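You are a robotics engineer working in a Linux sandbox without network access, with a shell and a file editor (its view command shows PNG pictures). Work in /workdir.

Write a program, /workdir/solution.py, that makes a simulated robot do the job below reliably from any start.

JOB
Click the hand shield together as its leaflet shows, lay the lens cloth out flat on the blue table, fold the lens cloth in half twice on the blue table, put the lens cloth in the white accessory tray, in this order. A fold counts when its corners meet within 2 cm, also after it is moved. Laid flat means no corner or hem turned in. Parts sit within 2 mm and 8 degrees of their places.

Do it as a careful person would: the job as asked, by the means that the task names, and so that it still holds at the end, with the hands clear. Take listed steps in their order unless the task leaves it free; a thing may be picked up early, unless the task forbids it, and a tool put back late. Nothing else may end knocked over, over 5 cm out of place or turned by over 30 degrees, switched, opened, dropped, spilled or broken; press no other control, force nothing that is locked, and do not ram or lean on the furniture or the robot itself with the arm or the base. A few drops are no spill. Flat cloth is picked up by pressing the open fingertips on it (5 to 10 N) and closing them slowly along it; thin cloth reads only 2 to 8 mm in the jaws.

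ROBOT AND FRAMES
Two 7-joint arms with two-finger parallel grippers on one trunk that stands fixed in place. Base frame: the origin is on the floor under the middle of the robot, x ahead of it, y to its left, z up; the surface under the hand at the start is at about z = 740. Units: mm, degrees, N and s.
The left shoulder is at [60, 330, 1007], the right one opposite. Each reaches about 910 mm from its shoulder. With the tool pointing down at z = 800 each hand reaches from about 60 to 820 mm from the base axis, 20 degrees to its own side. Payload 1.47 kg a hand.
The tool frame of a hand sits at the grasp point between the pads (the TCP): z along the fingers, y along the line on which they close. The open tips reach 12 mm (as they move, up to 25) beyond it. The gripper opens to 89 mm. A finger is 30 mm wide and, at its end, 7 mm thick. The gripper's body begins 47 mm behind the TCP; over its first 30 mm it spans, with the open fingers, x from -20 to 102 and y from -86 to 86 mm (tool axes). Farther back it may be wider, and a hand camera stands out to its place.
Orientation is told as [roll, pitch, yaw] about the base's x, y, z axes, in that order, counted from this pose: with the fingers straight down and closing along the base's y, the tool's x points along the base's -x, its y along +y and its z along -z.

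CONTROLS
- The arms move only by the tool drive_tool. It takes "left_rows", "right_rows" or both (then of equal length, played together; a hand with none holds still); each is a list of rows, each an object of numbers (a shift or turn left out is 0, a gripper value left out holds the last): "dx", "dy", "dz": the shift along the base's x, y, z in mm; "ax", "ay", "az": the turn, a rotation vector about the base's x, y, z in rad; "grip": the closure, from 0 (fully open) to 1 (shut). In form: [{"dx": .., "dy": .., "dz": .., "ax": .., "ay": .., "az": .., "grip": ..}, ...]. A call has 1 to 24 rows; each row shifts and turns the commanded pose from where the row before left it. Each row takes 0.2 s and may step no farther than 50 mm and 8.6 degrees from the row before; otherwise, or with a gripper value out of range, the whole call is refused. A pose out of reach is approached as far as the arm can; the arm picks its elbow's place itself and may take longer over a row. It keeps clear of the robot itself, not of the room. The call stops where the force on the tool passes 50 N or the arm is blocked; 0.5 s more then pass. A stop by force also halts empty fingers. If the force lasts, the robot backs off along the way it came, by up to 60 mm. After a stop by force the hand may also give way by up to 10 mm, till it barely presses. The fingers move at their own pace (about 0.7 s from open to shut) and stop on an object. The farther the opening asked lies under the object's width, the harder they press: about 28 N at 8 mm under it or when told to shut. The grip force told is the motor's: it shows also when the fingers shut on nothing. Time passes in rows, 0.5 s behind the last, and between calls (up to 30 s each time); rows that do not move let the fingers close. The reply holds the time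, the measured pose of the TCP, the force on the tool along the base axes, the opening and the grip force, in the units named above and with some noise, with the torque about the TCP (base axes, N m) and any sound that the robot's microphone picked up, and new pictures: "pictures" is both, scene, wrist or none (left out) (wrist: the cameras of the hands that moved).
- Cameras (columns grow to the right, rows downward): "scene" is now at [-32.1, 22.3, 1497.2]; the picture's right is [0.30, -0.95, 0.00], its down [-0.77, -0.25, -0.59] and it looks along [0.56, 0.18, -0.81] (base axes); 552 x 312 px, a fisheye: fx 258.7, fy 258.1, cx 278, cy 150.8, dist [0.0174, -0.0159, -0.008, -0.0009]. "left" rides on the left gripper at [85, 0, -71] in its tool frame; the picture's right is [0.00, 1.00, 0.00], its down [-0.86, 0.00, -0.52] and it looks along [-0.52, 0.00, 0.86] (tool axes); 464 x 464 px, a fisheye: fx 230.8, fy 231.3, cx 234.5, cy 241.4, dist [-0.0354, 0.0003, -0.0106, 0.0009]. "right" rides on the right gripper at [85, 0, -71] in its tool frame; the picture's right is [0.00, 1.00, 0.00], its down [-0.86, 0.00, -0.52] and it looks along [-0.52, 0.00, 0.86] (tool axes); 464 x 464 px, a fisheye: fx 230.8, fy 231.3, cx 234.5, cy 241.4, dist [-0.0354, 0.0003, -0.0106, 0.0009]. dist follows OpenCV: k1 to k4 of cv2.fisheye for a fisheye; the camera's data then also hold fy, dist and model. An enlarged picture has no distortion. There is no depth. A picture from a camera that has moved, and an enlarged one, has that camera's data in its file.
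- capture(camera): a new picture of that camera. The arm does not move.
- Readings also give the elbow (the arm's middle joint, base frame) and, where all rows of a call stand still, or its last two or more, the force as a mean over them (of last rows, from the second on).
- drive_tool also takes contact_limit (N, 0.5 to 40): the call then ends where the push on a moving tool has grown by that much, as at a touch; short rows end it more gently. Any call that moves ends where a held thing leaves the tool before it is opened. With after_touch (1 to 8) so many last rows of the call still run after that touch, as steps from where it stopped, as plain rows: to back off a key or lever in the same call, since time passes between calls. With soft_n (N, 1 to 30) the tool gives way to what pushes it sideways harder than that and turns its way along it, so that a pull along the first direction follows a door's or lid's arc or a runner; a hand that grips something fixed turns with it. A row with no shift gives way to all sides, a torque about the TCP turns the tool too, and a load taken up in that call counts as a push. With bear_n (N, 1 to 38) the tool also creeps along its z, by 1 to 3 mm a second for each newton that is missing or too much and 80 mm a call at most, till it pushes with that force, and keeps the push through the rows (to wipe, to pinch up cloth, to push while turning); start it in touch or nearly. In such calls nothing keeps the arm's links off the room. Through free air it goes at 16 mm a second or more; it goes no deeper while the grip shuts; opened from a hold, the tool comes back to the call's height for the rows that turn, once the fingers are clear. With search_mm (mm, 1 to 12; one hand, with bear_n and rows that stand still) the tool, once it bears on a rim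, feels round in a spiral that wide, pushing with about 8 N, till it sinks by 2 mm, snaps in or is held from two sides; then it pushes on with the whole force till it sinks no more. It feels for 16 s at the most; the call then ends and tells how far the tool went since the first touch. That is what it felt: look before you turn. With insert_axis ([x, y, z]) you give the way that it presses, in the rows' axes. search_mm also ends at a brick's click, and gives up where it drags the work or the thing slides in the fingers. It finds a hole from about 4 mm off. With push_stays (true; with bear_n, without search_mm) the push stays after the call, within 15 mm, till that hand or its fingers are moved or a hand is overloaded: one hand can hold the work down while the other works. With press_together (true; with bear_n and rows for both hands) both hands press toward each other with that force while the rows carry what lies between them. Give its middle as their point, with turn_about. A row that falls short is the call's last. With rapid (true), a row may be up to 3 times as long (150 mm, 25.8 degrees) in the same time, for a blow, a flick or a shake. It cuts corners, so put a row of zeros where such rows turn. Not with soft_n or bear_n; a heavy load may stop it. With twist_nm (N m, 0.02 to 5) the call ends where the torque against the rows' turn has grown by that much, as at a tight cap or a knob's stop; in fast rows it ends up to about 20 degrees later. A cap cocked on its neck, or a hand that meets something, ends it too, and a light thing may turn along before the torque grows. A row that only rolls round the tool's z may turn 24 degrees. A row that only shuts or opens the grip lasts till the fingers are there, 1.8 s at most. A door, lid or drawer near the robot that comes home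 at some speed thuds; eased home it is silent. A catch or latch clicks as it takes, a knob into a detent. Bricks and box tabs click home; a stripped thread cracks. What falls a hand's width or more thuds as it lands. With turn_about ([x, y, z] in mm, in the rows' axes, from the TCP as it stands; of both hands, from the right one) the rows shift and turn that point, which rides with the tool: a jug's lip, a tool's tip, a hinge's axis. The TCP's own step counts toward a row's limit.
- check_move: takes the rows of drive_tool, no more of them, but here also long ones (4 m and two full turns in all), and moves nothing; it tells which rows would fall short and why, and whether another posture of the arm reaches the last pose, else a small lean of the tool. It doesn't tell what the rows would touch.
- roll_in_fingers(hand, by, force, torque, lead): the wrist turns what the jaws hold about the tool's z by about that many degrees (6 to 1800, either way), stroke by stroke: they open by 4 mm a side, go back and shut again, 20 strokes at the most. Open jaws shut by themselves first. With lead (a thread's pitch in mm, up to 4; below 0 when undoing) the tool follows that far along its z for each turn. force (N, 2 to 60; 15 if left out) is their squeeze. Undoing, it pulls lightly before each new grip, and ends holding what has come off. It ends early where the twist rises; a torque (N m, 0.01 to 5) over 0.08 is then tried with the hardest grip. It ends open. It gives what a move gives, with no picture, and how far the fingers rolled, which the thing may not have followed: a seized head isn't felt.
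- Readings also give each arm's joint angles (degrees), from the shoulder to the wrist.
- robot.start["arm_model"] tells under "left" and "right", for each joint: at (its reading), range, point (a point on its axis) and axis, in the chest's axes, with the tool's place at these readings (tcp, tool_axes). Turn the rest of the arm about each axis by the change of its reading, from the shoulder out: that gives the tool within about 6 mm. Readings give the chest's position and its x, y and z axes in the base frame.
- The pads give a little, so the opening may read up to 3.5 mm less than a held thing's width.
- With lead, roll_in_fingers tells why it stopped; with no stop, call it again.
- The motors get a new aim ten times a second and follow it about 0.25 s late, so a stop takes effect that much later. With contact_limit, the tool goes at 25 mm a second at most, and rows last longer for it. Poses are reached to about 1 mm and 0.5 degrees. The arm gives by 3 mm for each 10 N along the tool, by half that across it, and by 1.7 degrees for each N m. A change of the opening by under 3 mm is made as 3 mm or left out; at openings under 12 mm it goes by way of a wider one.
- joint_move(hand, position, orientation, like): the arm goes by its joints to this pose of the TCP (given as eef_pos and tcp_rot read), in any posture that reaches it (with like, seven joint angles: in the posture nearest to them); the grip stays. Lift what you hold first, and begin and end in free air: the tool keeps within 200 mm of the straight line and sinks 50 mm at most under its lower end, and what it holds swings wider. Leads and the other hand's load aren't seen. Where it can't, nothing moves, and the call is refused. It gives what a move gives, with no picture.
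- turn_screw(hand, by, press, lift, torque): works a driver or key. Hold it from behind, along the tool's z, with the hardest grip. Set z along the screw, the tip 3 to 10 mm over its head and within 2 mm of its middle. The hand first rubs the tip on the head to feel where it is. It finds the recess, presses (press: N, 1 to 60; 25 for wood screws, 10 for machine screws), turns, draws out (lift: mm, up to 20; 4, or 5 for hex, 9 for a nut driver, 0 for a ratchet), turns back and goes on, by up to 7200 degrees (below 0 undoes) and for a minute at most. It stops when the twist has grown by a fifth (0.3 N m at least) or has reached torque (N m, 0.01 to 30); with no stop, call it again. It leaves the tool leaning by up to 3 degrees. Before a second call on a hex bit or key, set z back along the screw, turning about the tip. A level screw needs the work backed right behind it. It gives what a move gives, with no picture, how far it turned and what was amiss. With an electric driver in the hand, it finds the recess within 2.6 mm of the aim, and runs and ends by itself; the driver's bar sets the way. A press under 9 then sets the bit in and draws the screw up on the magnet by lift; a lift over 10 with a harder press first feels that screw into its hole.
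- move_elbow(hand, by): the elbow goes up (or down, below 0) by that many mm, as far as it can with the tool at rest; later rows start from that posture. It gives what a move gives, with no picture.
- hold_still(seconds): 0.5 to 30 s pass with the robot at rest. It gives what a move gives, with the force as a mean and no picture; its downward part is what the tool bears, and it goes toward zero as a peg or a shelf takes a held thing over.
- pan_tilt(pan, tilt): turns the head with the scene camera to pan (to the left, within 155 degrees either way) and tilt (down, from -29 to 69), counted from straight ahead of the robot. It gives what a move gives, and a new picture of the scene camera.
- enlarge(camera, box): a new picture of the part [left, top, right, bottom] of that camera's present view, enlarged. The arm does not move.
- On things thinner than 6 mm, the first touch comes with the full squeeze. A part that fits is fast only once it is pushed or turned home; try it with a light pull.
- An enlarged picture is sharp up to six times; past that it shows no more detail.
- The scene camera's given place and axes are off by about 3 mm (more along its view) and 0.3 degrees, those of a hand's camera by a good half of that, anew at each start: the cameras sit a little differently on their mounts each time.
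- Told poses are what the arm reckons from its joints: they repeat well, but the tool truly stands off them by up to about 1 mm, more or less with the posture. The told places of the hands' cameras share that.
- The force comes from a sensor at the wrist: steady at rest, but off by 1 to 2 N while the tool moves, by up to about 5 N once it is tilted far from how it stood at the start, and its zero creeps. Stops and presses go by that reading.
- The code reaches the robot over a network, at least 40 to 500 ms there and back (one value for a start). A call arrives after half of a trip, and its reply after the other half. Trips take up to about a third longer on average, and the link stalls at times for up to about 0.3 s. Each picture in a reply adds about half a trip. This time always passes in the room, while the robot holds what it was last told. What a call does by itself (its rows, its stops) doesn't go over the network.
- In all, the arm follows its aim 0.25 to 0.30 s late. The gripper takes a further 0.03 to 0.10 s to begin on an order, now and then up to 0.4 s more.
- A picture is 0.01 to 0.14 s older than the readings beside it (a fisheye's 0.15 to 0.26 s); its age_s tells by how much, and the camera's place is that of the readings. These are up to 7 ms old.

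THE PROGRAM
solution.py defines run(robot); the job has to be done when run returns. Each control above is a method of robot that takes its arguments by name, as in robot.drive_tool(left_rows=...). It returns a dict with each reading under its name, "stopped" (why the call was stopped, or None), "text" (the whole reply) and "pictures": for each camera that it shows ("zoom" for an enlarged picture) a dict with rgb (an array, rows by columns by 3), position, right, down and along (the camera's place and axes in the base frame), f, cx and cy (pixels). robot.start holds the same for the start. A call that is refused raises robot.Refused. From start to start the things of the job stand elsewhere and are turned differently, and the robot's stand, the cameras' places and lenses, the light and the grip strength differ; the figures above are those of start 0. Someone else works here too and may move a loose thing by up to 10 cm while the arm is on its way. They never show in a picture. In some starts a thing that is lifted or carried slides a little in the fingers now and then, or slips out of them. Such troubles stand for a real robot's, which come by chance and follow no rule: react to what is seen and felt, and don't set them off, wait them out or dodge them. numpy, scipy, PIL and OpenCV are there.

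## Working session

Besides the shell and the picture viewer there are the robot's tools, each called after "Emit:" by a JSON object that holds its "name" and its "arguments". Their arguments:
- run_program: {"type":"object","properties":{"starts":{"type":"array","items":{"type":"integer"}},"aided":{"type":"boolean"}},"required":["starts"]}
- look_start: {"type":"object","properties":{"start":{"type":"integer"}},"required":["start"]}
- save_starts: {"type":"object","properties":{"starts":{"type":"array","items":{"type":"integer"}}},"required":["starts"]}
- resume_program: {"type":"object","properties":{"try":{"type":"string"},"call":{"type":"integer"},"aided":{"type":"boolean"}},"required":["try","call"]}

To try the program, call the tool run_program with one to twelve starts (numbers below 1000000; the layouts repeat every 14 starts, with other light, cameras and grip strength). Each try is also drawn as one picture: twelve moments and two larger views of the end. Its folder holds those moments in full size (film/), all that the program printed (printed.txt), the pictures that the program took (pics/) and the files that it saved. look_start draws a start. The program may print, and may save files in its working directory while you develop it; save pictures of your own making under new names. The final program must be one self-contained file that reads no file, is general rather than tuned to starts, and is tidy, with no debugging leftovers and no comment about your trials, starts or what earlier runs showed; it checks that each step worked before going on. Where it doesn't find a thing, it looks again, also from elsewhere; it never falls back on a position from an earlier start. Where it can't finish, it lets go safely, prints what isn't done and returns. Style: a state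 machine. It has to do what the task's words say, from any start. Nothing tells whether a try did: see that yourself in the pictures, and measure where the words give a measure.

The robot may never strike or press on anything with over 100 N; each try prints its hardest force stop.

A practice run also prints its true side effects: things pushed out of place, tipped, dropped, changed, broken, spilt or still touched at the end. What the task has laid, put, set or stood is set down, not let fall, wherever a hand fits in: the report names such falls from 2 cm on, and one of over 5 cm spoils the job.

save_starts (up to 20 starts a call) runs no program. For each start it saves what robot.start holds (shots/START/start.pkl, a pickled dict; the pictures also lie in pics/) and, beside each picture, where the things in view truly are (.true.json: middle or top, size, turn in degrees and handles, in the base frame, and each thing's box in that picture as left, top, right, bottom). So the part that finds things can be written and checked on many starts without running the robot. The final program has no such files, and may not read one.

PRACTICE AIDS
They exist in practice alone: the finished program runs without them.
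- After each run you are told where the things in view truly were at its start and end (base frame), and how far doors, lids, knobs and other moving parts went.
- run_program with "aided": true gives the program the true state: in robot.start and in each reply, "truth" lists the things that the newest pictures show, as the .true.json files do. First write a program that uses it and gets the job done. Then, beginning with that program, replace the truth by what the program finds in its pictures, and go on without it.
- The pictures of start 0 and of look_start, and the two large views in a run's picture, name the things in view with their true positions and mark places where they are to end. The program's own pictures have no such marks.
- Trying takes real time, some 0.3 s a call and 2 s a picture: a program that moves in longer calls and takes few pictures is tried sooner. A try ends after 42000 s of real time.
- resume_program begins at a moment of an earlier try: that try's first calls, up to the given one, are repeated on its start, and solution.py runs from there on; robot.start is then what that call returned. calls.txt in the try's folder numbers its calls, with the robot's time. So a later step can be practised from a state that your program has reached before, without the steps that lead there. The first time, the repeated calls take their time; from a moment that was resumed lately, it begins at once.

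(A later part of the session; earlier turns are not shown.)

```bash
cd /workdir; cat dev/vis.py
```

```text
# ---------------------------------------------------------------- finding rigid things

def shades(rgb):
    return np.moveaxis(cv2.GaussianBlur(rgb.astype(np.float32), (0, 0), 0.6), 2, 0)


def cyan(rgb):
    r, g, b = shades(rgb)
    return (g + b) / 2 - r


def green(rgb):
    r, g, b = shades(rgb)
    return np.minimum(g - r, 1.5 * (g - b))


def amber(rgb):
    """Yellow, also where it is overexposed to white."""
    r, g, b = shades(rgb)
    return np.maximum(np.minimum(r, g) - b, 2.5 * (np.minimum(r, g) - 195))


def not_red(rgb):
    r, g, _ = shades(rgb)
    return np.minimum(g - r, 0)


def dull(rgb):
    r, g, _ = shades(rgb)
    return g - 1.5 * r


def black(rgb):
    return -shades(rgb).max(0)


def red(rgb):
    r, g, b = shades(rgb)
    return r > 1.4 * np.maximum(g, b) + 5


def colours(pic, points):
    """Red, green and blue where the picture shows these points."""
    pixels = project(pic, points)
    return [ndimage.map_coordinates(shade, pixels.T[::-1], order=1) for shade in shades(pic["rgb"])]


def biggest(mask):
    labels, count = ndimage.label(mask)
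    return labels == 1 + np.bincount(labels.ravel())[1:].argmax() if count else mask


def hull(mask):
    """The mask with its dents and holes filled."""
    points = cv2.findNonZero(mask.astype(np.uint8))
    return mask if points is None else cv2.fillConvexPoly(mask.astype(np.uint8), cv2.convexHull(points), 1) > 0


def oblong(plan, mask):
    """The corners of the smallest oblong round a mask of the plan."""
    return plan.place(cv2.boxPoints(cv2.minAreaRect(cv2.findNonZero(mask.astype(np.uint8)))))


def block(x, y, z, bevel=0.0):
    """The corners of a box with these spans, its edges cut back by bevel."""
    corners = np.array([[a, b, c] for a in x for b in y for c in z], float)
    inward = np.sign(corners.mean(0) - corners) * bevel
    return np.concatenate([corners + inward * (1 - keep) for keep in np.eye(3)]) if bevel else corners


def slab(long, wide, low, high):
    return block((-long / 2, long / 2), (-wide / 2, wide / 2), (low, high))


def edge(a, b, outward, spacing=1.5):
    """Samples along a straight edge, as rows of point, direction and outward vector."""
    a, b = np.array(a, float), np.array(b, float)
    count = max(1, int(length(b - a) / spacing))
    return np.array([[a + (k + 0.5) / count * (b - a), unit(b - a), outward] for k in range(count)], float)


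def edge_marks(pic, image, edges, pose, reach):
    """Where the image falls most steeply across each edge sample: pixels, normals and the fall."""
    here = project(pic, pose(edges[:, 0]))
    along, outward = (project(pic, pose(edges[:, 0] + 0.1 * edges[:, k])) - here for k in (1, 2))
    normal = along[:, ::-1] * [-1, 1] / np.maximum(np.linalg.norm(along, axis=1), 1e-9)[:, None]
    normal *= np.sign((normal * outward).sum(1))[:, None]
    steps = np.arange(-reach - 2, reach + 2.01, 0.25)
    spots = here[:, None] + steps[:, None] * normal[:, None]
    profile = ndimage.map_coordinates(image, [spots[..., 1], spots[..., 0]], order=1, mode="nearest")
    fall = -4 * ndimage.gaussian_filter1d(profile, 2.5, order=1, mode="nearest")[:, 8:-8]
    return here + steps[8:-8][fall.argmax(1), None] * normal, normal, fall.max(1)


def align(views, edges_of, pose, free, reaches, least=3.0):
    """Move a model's edges onto those in the (picture, image) views: the pose, and the share that fits."""
    def moved(values):
        by = np.zeros(6)
        by[list(free)] = values
        return pose.nudged(by)

    def misses(values):
        trial = moved(values)
        return strong * np.concatenate([((project(pic, trial(edges[:, 0])) - pixels) * normal).sum(1)
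                                        for pic, edges, pixels, normal, _ in marks])

    for reach in reaches:
        marks = []
        for pic, image in views:
            edges = edges_of(pic, pose)
            marks.append((pic, edges, *edge_marks(pic, image, edges, pose, reach)))
        strong = np.concatenate([mark[4] > least for mark in marks])
        found = optimize.least_squares(lambda values: np.r_[misses(values), 0.02 * values], np.zeros(len(free)),
                                       loss="cauchy", f_scale=reach / 5, max_nfev=20)
        pose = moved(found.x)
    return pose, float(np.mean(strong & (np.abs(found.fun[:len(strong)]) < reaches[-1] / 2)))


class Model:
    """A rigid thing made of convex blocks, with the shade that sets it off from its surroundings."""

    def __init__(self, name, shade, blocks, gap=0.0):
        self.name, self.shade, self.blocks, self.gap = name, shade, blocks, gap
        self.size = np.concatenate(blocks).max(0) * [2, 2, 1]

    def edges(self, pic, pose):
        """Samples of the outline that this camera sees."""
        eye = pose.inverse()(pic["position"])
        view = frame(-eye, np.cross(eye, [0.3, 1, 0.1]))
        def flatten(points):
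            local = (points - eye) @ view
            return (100 * local[..., :2] / local[..., 2:]).astype(np.float32)
        outlines = [corners[cv2.convexHull(flatten(corners), returnPoints=False).ravel()] for corners in self.blocks]
        samples = []
        for outline in outlines:
            others = [flatten(other) for other in outlines if other is not outline]
            for a, b in zip(outline, np.roll(outline, 1, 0)):
                outward = unit(np.cross(a - eye, b - eye))
                samples += [s for s in edge(a, b, outward * np.sign(outward @ (a - outline.mean(0))))
                            if abs(s[0, 0]) >= self.gap / 2
                            and all(cv2.pointPolygonTest(other, flatten(s[0]).tolist(), True) < -0.3 for other in others)]
        return np.array(samples)

    def fit(self, pic, pose, free=(0, 1, 5), reaches=(8, 4, 2, 1.5), front=np.inf):
        """The pose and the share of the outline that fits; with front, of so many mm at the +x end alone."""
        def edges_of(view, trial):
            edges = self.edges(view, trial)
            return edges[edges[:, 0, 0] > self.size[0] / 2 - front]
        scale = pic["f"] / length(pic["position"] - pose.origin)
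        return align([(pic, self.shade(pic["rgb"]))], edges_of, pose, free, [max(2, r * scale) for r in reaches])

    def stances(self, guess):
        """The ways in which it may rest at a guessed place, each with the freedoms that this leaves."""
        yield guess, (0, 1, 5)

    def locate(self, pic, *guesses):
        """The best fit near the guesses. A tilted, raised or sunken pose is taken only where it fits clearly better."""
        fits = []
        resting = [(*self.fit(pic, stance, free, (11, 7, 3, 1.5)), free) for guess in guesses for stance, free in self.stances(guess)]
        for pose, share, free in sorted(resting, key=lambda fit: -fit[1])[:2]:
            best = share
            for nearer in (0, 16, -14):
                if best > 0.85:
                    break
                start = Pose(pose.origin + nearer * unit(pic["position"] - pose.origin), pose.axes)
                loose, loose_share = self.fit(pic, self.fit(pic, start, free, (9, 4))[0], range(6), (4, 3, 2, 1.5))
                if loose_share > best + 0.08:
                    best, found = loose_share, Pose(loose.origin - 2 * unit(pic["position"] - loose.origin), loose.axes)
            if best > share and max((pose.inverse() @ found).tilt, abs(found.origin[2] - pose.origin[2])) > (3 if best > 0.9 else 6):
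                pose = found
            fits.append((best - 0.08 * (best > share), pose, best))
        return max(fits, key=lambda fit: fit[0])[1:]

    def guesses(self, plan, allowed, count=3):
        """The level poses at which the plan shows this thing's oblong best."""
        image = self.shade(plan.rgb)
        middle = (np.array(image.shape[::-1]) - 1) / 2
        best, best_yaw = np.zeros(image.shape), np.zeros(image.shape)
        for yaw in range(0, 180, 6):
            spin = cv2.getRotationMatrix2D(tuple(middle), -yaw, 1)
            turned = cv2.warpAffine(image, spin, image.shape[::-1], borderMode=cv2.BORDER_REPLICATE)
            sides = []
            for axis in (0, 1):
                half, span = round(self.size[axis] / 2 / plan.step), round(0.9 * self.size[1 - axis] / plan.step)
                slope = np.clip(ndimage.gaussian_filter1d(turned, 0.8, axis, order=1), -15, 15)
                sides += [np.roll(ndimage.uniform_filter1d(ndimage.maximum_filter1d(s * slope, 4, axis), span, 1 - axis), s * half, axis)
                          for s in (-1, 1)]
            score = cv2.warpAffine(np.mean(sides, 0) + np.min(sides, 0), spin, image.shape[::-1], flags=cv2.WARP_INVERSE_MAP)
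            best_yaw[score > best] = yaw
            best = np.maximum(best, score)
        best = ndimage.gaussian_filter(best, 1.0) * (allowed & plan.seen)
        poses = []
        for _ in range(count):
            cell = np.unravel_index(best.argmax(), best.shape)
            if best[cell] < 4:
                break
            poses.append(level([plan.x[cell], plan.y[cell]], plan.z - self.size[2], best_yaw[cell]))
            best[np.hypot(plan.x - plan.x[cell], plan.y - plan.y[cell]) < 35] = 0
        return poses


class GripModel(Model):
    """The grip has a foot at one end, and may have fallen on its side."""

    def stances(self, guess):
        for yaw in (guess.yaw, guess.yaw + 180):
            upright = level(guess.origin, guess.origin[2], yaw)
            yield upright, (0, 1, 5)
            for roll in (90, -90):
                for middle in (12, 30):
                    yield upright.nudged([0, 0, 14, roll, 0, 0]).nudged([0, 0, -middle, 0, 0, 0]), (0, 2, 4)


def calibrate(arm):
    """Find where the hand's camera truly sits from how it sees the open fingers."""
    half = arm.opening / 2
    edges = np.concatenate([e for s in (-1, 1) for e in (
        edge([15, s * (half + 7.29), -2], [15, s * (half + 7.29), 9], [0, s, 0], 0.6),
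        edge([14, s * (half + 3.5), 12.55], [14, s * (half + 6), 12.55], UP, 0.2),
        edge([-11, s * half, 11.98], [11, s * half, 11.98], UP, 1),
        edge([-15.06, s * half, -12], [-15.06, s * half, 7], [-1, 0, 0], 1))])
    arm.lens, views = arm.rig.capture(arm.name), []
    for box in ([95, 270, 175, 350], [294, 270, 374, 350]):
        pic = mounted(arm.rig.enlarge(arm.name, box), Pose(np.zeros(3)))
        views.append((pic, -60 * np.log(shades(pic["rgb"]).max(0) + 20)))
    fingers, share = align(views, lambda pic, pose: edges, Pose(np.zeros(3)), (0, 1, 2), (40, 12, 4, 2), 1.5)
    if share > 0.2 and length(fingers.origin) < 9:
        arm.eye = CAMERA_IN_TOOL - fingers.origin + [0.35, 0.1, -2.2]


CLEAR = Model("clear cover glass", cyan, [slab(108.4, 51.4, 0, 3)])
FILTER = Model("dark green filter glass", green, [slab(108, 51, 2.5, 3)])
RETAINER = Model("yellow retainer", amber, [slab(108.3, 51.3, 0, 12)])
GRIP = GripModel("black grip", black, [block((-55, 55), (-14, 14), (20, 42), 4.5), block((15, 55), (-14.2, 14.2), (0, 20)),
                                       block((-32, -20), (-6, 6), (0, 20))])
HOLDER = Model("window holder", not_red, [slab(115.2, 58.2, 18.2, 18.5)], gap=40)
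SHELL = Model("red shell", lambda rgb: -not_red(rgb), [slab(259, 204, 28.5, 29)])
SOCKET = Model("grip socket", dull, [slab(47.2, 35.2, 0, 9.5)])
```

```bash
cd /workdir; ls dev; wc -l dev/*.py; cat dev/mk.sh
```

```text
a1.py
asm.py
asm_029.py
asm_only_032.py
base.py
c2.sh
cal.py
chk.py
cl.py
cl.sh
cl2.py
cl3.py
clear.py
cloth0.py
core.py
core_029.py
core_old.py
dbg.py
e1.py
e10.py
e11.py
e12.py
e13.py
e14.py
e15.py
e16.py
e17.py
e18.py
e2.py
e20.py
e21.py
e3.py
e4.py
e5.py
e6.py
e7.py
e8.py
e9.py
edges.py
f2.py
fake.py
fold.py
home_in.txt
ident.py
ids.py
lg.sh
mk.sh
mont.py
off.py
ov.py
sh2.py
shape.py
sv.py
t1.py
t10.py
t11.py
t12.py
t13.py
t2.py
t20.py
t3.py
t4.py
t5.py
t6.py
t7.py
t8.py
t9.py
top_asm.py
tray.py
v1.py
v10.py
v11.py
v12.py
v13.py
v14.py
v15.py
v16.py
v17.py
v18.py
v19.py
v2.py
v20.py
v21.py
v3.py
v4.py
v5.py
v6.py
v7.py
v8.py
v9.py
vis.py
vis_029.py
    86 dev/a1.py
   380 dev/asm.py
   329 dev/asm_029.py
  1163 dev/asm_only_032.py
    58 dev/base.py
    34 dev/cal.py
    11 dev/chk.py
   120 dev/cl.py
   321 dev/cl2.py
   320 dev/cl3.py
    39 dev/clear.py
   239 dev/cloth0.py
   406 dev/core.py
   383 dev/core_029.py
   324 dev/core_old.py
    62 dev/dbg.py
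    18 dev/e1.py
    54 dev/e10.py
    71 dev/e11.py
    72 dev/e12.py
    26 dev/e13.py
    46 dev/e14.py
    81 dev/e15.py
    95 dev/e16.py
    21 dev/e17.py
     7 dev/e18.py
    28 dev/e2.py
    16 dev/e20.py
    15 dev/e21.py
    26 dev/e3.py
   107 dev/e4.py
    35 dev/e5.py
    29 dev/e6.py
    30 dev/e7.py
     8 dev/e8.py
    41 dev/e9.py
    96 dev/edges.py
    76 dev/f2.py
    42 dev/fake.py
   129 dev/fold.py
    10 dev/ident.py
     6 dev/ids.py
    14 dev/mont.py
    22 dev/off.py
    17 dev/ov.py
    24 dev/sh2.py
    68 dev/shape.py
     9 dev/sv.py
    17 dev/t1.py
    26 dev/t10.py
    20 dev/t11.py
    13 dev/t12.py
    14 dev/t13.py
    12 dev/t2.py
    13 dev/t20.py
     8 dev/t3.py
    15 dev/t4.py
    24 dev/t5.py
    10 dev/t6.py
    16 dev/t7.py
    18 dev/t8.py
    16 dev/t9.py
    86 dev/top_asm.py
    66 dev/tray.py
    14 dev/v1.py
     9 dev/v10.py
    44 dev/v11.py
    25 dev/v12.py
    35 dev/v13.py
    14 dev/v14.py
    11 dev/v15.py
    17 dev/v16.py
    14 dev/v17.py
    13 dev/v18.py
     9 dev/v19.py
    29 dev/v2.py
    13 dev/v20.py
    16 dev/v21.py
    24 dev/v3.py
    21 dev/v4.py
    19 dev/v5.py
     8 dev/v6.py
    15 dev/v7.py
    10 dev/v8.py
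    25 dev/v9.py
   240 dev/vis.py
   229 dev/vis_029.py
  6842 total
#!/bin/bash
cd /workdir/dev; cat core.py vis.py dbg.py "$@" > ../solution.py; python3 -m py_compile ../solution.py; date
```

```bash
cd /workdir/dev; cat core.py
```

```text
import math
from enum import Enum

import cv2
import numpy as np
from scipy import interpolate, ndimage, optimize
from scipy.spatial.transform import Rotation

DOWN = np.diag([-1.0, 1.0, -1.0])
UP = np.array([0.0, 0.0, 1.0])
CAMERA_IN_TOOL = np.array([85.0, 0.0, -71.0])
STILL = [{}, {}]
TABLE = 740.0


class Trouble(Exception):
    """A step did not work."""


# ---------------------------------------------------------------- geometry

def unit(v):
    v = np.asarray(v, float)
    return v / max(np.linalg.norm(v), 1e-9)


def length(v):
    return float(np.linalg.norm(v))


def at(xy, z):
    return np.array([xy[0], xy[1], z], float)


def heading(degrees):
    return np.array([math.cos(math.radians(degrees)), math.sin(math.radians(degrees))])


def bearing(v):
    return math.degrees(math.atan2(v[1], v[0]))


def wrap(degrees, period=360.0):
    return (degrees + period / 2) % period - period / 2


def turn(axis, degrees):
    return Rotation.from_rotvec(unit(axis) * math.radians(degrees)).as_matrix()


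def rotvec(matrix):
    return Rotation.from_matrix(matrix).as_rotvec()


def tool(yaw, lean=0.0, toward=0.0):
    """Fingers down, turned by yaw, then leant so that they point toward a bearing."""
    return turn(at(heading(toward - 90), 0), lean) @ turn(UP, yaw) @ DOWN


def frame(along, closing):
    """The tool's axes from the way the fingers point and the line on which they close."""
    z = unit(along)
    y = unit(closing - z * np.dot(closing, z))
    return np.column_stack([np.cross(y, z), y, z])


def angles_of(axes):
    return [float(a) for a in Rotation.from_matrix(axes @ DOWN.T).as_euler("xyz", degrees=True)]


def grip_for(opening):
    return float(np.clip(1 - opening / 88.8, 0, 1))


class Pose:
    """Where a thing is: its origin and its axes."""

    def __init__(self, origin, axes=np.eye(3)):
        self.origin, self.axes = np.array(origin, float), axes

    @property
    def yaw(self):
        return bearing(self.axes[:, 0])

    @property
    def tilt(self):
        return math.degrees(math.acos(np.clip(self.axes[2, 2], -1, 1)))

    def __call__(self, points):
        return self.origin + np.asarray(points, float) @ self.axes.T

    def __matmul__(self, other):
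        return Pose(self(other.origin), self.axes @ other.axes)

    def inverse(self):
        return Pose(-self.origin @ self.axes, self.axes.T)

    def nudged(self, by):
        """Shifted (mm) and turned (degrees) along its own axes."""
        return self @ Pose(by[:3], Rotation.from_rotvec(by[3:], degrees=True).as_matrix())


def level(xy, z, yaw):
    return Pose(at(xy, z), turn(UP, yaw))


# ---------------------------------------------------------------- cameras

def project(pic, points):
    d = np.asarray(points, float) - pic["position"]
    x, y, z = d @ pic["right"], d @ pic["down"], d @ pic["along"]
    if pic.get("model") == "fisheye":
        r = np.maximum(np.hypot(x, y), 1e-9)
        t = np.arctan2(r, z)
        s = t * np.polyval(np.r_[pic["dist"][::-1], 1], t * t) / r
    else:
        s = 1 / np.maximum(z, 1e-6)
    return np.stack([pic["cx"] + pic["f"] * x * s, pic["cy"] + pic.get("fy", pic["f"]) * y * s], -1)


def rays(pic, pixels):
    pixels = np.asarray(pixels, float)
    x = (pixels[..., 0] - pic["cx"]) / pic["f"]
    y = (pixels[..., 1] - pic["cy"]) / pic.get("fy", pic["f"])
    z = np.ones_like(x)
    if pic.get("model") == "fisheye":
        r = np.maximum(np.hypot(x, y), 1e-9)
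        t = r.copy()
        for _ in range(8):
            t = r / np.polyval(np.r_[pic["dist"][::-1], 1], np.minimum(t, 1.5) ** 2)
        x, y, z = x * np.sin(t) / r, y * np.sin(t) / r, np.cos(t)
    d = x[..., None] * pic["right"] + y[..., None] * pic["down"] + z[..., None] * pic["along"]
    return d / np.linalg.norm(d, axis=-1, keepdims=True)


def on_plane(pic, pixels, z):
    d = rays(pic, pixels)
    return pic["position"] + d * ((z - pic["position"][2]) / d[..., 2])[..., None]


def mounted(pic, hand):
    """A hand camera's data with the tool at this pose."""
    return dict(pic, position=hand(CAMERA_IN_TOOL), right=hand.axes[:, 1],
                down=hand.axes @ [-0.856, 0, -0.517], along=hand.axes @ [-0.517, 0, 0.856])


def box_round(pic, points):
    """The part of the picture that holds these points."""
    pixels = project(pic, points)
    height, width = pic["rgb"].shape[:2]
    low = np.clip(pixels.min(0), 0, [width - 20, height - 20])
    high = np.clip(pixels.max(0), low + 20, [width, height])
    return [int(low[0]), int(low[1]), int(high[0]), int(high[1])]


def square(centre, half, z):
    return np.array([[centre[0] + a * half, centre[1] + b * half, z] for a in (-1, 0, 1) for b in (-1, 0, 1)])


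class Plan:
    """A picture redrawn on a level plane as seen from above: rows run along x, columns along y."""

    def __init__(self, pic, centre, half, z, step=1.0):
        self.pic, self.z, self.step = pic, z, step
        half = np.broadcast_to(half, 2)
        self.origin = np.asarray(centre[:2], float) - half
        i, j = np.mgrid[:int(2 * half[0] / step) + 1, :int(2 * half[1] / step) + 1]
        self.x, self.y = self.origin[0] + i * step, self.origin[1] + j * step
        pixels = project(pic, np.dstack([self.x, self.y, np.full(i.shape, z)])).astype(np.float32)
        height, width = pic["rgb"].shape[:2]
        self.seen = (pixels >= 0).all(2) & (pixels[..., 0] <= width - 1) & (pixels[..., 1] <= height - 1)
        self.rgb = cv2.remap(np.ascontiguousarray(pic["rgb"]), pixels[..., 0], pixels[..., 1], cv2.INTER_LINEAR)

    def place(self, cells):
        """Base x, y of (column, row) cells."""
        return self.origin + np.asarray(cells, float)[..., ::-1] * self.step

    def cell(self, xy):
        return ((np.asarray(xy, float)[..., :2] - self.origin) / self.step)[..., ::-1]


# ---------------------------------------------------------------- arms

class Kinematics:
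    """The arm's own model: where the tool is for given joints, and the reverse."""

    def __init__(self, model, chest, chest_axes):
        axes = np.array(chest_axes, float).T
        self.zero = np.radians(model["at"])
        self.limits = np.radians(model["range"])
        self.points = np.array(model["point"]) @ axes.T + chest
        self.axes = np.array([unit(axes @ a) for a in model["axis"]])
        self.tcp = axes @ model["tcp"] + chest
        self.tool = axes @ np.array(model["tool_axes"]).T
        self.shoulder = self.points[0]

    def forward(self, joints):
        spin, shift = np.eye(3), np.zeros(3)
        points, axes = [], []
        turns = Rotation.from_rotvec(self.axes * (joints - self.zero)[:, None]).as_matrix()
        for point, axis, step in zip(self.points, self.axes, turns):
            points.append(spin @ point + shift)
            axes.append(spin @ axis)
            shift = shift + spin @ (point - step @ point)
            spin = spin @ step
        return spin @ self.tcp + shift, spin @ self.tool, np.array(points), np.array(axes)

    def solve(self, position, axes, seed):
        """Joints near the seed that reach the pose, or None."""
        joints = np.array(seed, float)
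        for _ in range(60):
            p, r, points, joint_axes = self.forward(joints)
            error = np.r_[(position - p) / 300, rotvec(axes @ r.T)]
            if length(error) < 1e-3:
                return joints
            jacobian = np.vstack([np.cross(joint_axes, p - points).T / 300, joint_axes.T])
            step = jacobian.T @ np.linalg.solve(jacobian @ jacobian.T + 2e-3 * np.eye(6), error)
            joints = joints + step * min(1, 0.4 / max(np.abs(step).max(), 1e-9))
        return None

    def margin(self, joints):
        """Degrees left to the nearest joint limit or to the stretched elbow."""
        room = np.minimum(joints - self.limits[:, 0], self.limits[:, 1] - joints)
        return float(min(np.degrees(room).min(), np.degrees(joints[3]) - 22))

    def posture(self, position, axes):
        """Elbow-up joints for the pose, or None."""
        reach = position - self.shoulder
        first = math.radians(bearing(reach)) * self.axes[0][2]
        best = None
        for last in (-2.0, 0.0, 2.0):
            joints = self.solve(position, axes, [first, 0.3, 0, 1.7, 0, 1.2, last])
            if joints is not None:
                joints[6] = wrap(joints[6], 2 * math.pi)
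                cost = abs(joints[2]) + abs(joints[4])
                if self.margin(joints) > 0 and (best is None or cost < best[0]):
                    best = cost, joints
        return None if best is None else best[1]

    def ease(self, hand):
        """The margin of the joints with the tool at this pose."""
        joints = self.posture(hand.origin, hand.axes)
        return -1.0 if joints is None else self.margin(joints)


class Arm:
    """One arm with its camera. It keeps track of the commanded pose, from which drive_tool's rows count."""

    def __init__(self, rig, name):
        start = rig.robot.start
        self.rig, self.name, self.side = rig, name, 1 if name == "left" else -1
        self.model = Kinematics(start["arm_model"][name], np.array(start["chest position"]), start["chest axes"])
        self.lens, self.eye = None, CAMERA_IN_TOOL
        self.sync()

    def reading(self, key):
        return self.rig.last[f"{self.name}_{key}"]

    @property
    def position(self):
        return np.array(self.reading("eef_pos"), float)

    @property
    def axes(self):
        return Rotation.from_euler("xyz", self.reading("tcp_rot"), degrees=True).as_matrix() @ DOWN

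    @property
    def pose(self):
        return Pose(self.position, self.axes)

    @property
    def joints(self):
        return np.radians(self.reading("joint angles"))

    @property
    def opening(self):
        return float(self.reading("grip_width"))

    @property
    def force(self):
        return np.array(self.reading("wrist_force"), float)

    @property
    def torque(self):
        return 1000 * np.array(self.reading("torque"), float)

    def holds(self, width):
        return abs(self.opening - width) < 4.5 and self.reading("grasp_force") > 6

    @property
    def loaded(self):
        return self.opening > 15 and self.reading("grasp_force") > 6

    def sync(self):
        self.aim, self.aim_axes = self.position, self.axes

    def rows(self, position=None, axes=None, opening=None, speed=240.0, count=None):
        """Rows for a straight move from the commanded pose, which is moved on to its end."""
        position = self.aim if position is None else np.asarray(position, float)
        axes = self.aim_axes if axes is None else axes
        shift, spin = position - self.aim, rotvec(axes @ self.aim_axes.T)
        count = count or max(1, math.ceil(length(shift) / (0.2 * speed)), math.ceil(length(spin) / 0.145))
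        row = dict(zip(("dx", "dy", "dz", "ax", "ay", "az"), map(float, np.r_[shift, spin] / count)))
        if opening is not None:
            row["grip"] = grip_for(opening)
        self.aim, self.aim_axes = position.copy(), axes
        return [dict(row) for _ in range(count)]

    def drive(self, rows, **options):
        return self.rig.drive({self: rows}, **options)

    def move(self, position=None, axes=None, opening=None, speed=240.0, **options):
        return self.drive(self.rows(position, axes, opening, speed), **options)

    def home_in(self, goal):
        """Correct the command until the readings show the goal, along the tool's x."""
        for _ in range(3):
            way = goal.axes[:, 0]
            miss = (goal.origin - self.position) @ way
            if abs(miss) < 0.6:
                return
            self.drive(self.rows(self.aim + 0.7 * miss * way) + STILL)

    def feel(self, position, limit=4.0):
        """Move slowly; tells whether the tool touched something on the way."""
        return bool(self.move(position, speed=25, contact_limit=limit)["stopped"])

    def travel(self, position, axes, opening=None):
        """Go through free air to a pose, by the joints where a straight move would wind up the wrist."""
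        position = np.asarray(position, float)
        goal = self.model.posture(position, axes)
        if goal is None:
            raise Trouble(f"the {self.name} hand does not reach {np.round(position)}")
        if np.abs(goal - self.joints)[[2, 4]].max() > 1.2 or not self.passable(position, axes):
            self.move(at(self.aim, max(self.aim[2], 910)))
            self.aim, self.aim_axes = at(position, max(position[2], 910)), axes
            self.rig.call([self], "joint_move", hand=self.name, position=self.aim.tolist(),
                          orientation=angles_of(axes), like=np.degrees(goal).tolist())
            self.sync()
        self.drive(self.rows(position, axes, opening) + STILL)

    def passable(self, position, axes):
        """Whether the joints keep off their limits on the straight way to a pose."""
        joints, spin = self.joints, rotvec(axes @ self.aim_axes.T)
        count = max(1, math.ceil(length(position - self.aim) / 120), math.ceil(length(spin) / 0.5))
        for s in np.arange(1, count + 1) / count:
            joints = self.model.solve(self.aim + s * (position - self.aim),
                                      Rotation.from_rotvec(s * spin).as_matrix() @ self.aim_axes, joints)
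            if joints is None or self.model.margin(joints) < 3:
                return False
        return True

    def park(self):
        self.travel([330, 480 * self.side, 1020], tool(180))

    def look(self, points=None):
        """A picture of the hand's camera, enlarged round the points if there are any."""
        if points is None:
            pic = self.rig.capture(self.name)
        else:
            pic = self.rig.enlarge(self.name, box_round(mounted(self.lens, self.pose), points))
        return dict(pic, position=self.pose(self.eye))


class Rig:
    """The robot with its two arms and its latest readings."""

    def __init__(self, robot):
        self.robot, self.last, self.snapped = robot, robot.start, False
        self.arms = self.left, self.right = Arm(self, "left"), Arm(self, "right")

    def note(self, reply):
        self.last = {**self.last, **reply}
        self.snapped |= "snap" in reply["text"]
        return reply

    def call(self, arms, control, **arguments):
        """Use a control that moves these arms."""
        try:
            return self.note(getattr(self.robot, control)(**arguments))
        except self.robot.Refused as refusal:
            for arm in arms:
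                arm.sync()
            raise Trouble(str(refusal)) from refusal

    def drive(self, plan, **options):
        """Play rows for one or both arms. Any stop but an expected touch is a Trouble."""
        count = max(len(rows) for rows in plan.values())
        plan = {arm: rows + [{}] * (count - len(rows)) for arm, rows in plan.items()}
        for first in range(0, count, 24):
            part = {f"{arm.name}_rows": rows[first:first + 24] for arm, rows in plan.items()}
            reply = self.call(plan, "drive_tool", **part, **options)
            if reply["stopped"]:
                break
        for arm in plan:
            if reply["stopped"] or "bear_n" in options or length(arm.aim - arm.position) > 12 + length(arm.force):
                arm.sync()
        if reply["stopped"] and not ("contact_limit" in options and "changed by" in reply["stopped"]):
            raise Trouble(reply["stopped"])
        return reply

    def capture(self, camera):
        return self.robot.capture(camera=camera)["pictures"][camera]

    def enlarge(self, camera, box):
        return self.robot.enlarge(camera=camera, box=box)["pictures"]["zoom"]
```

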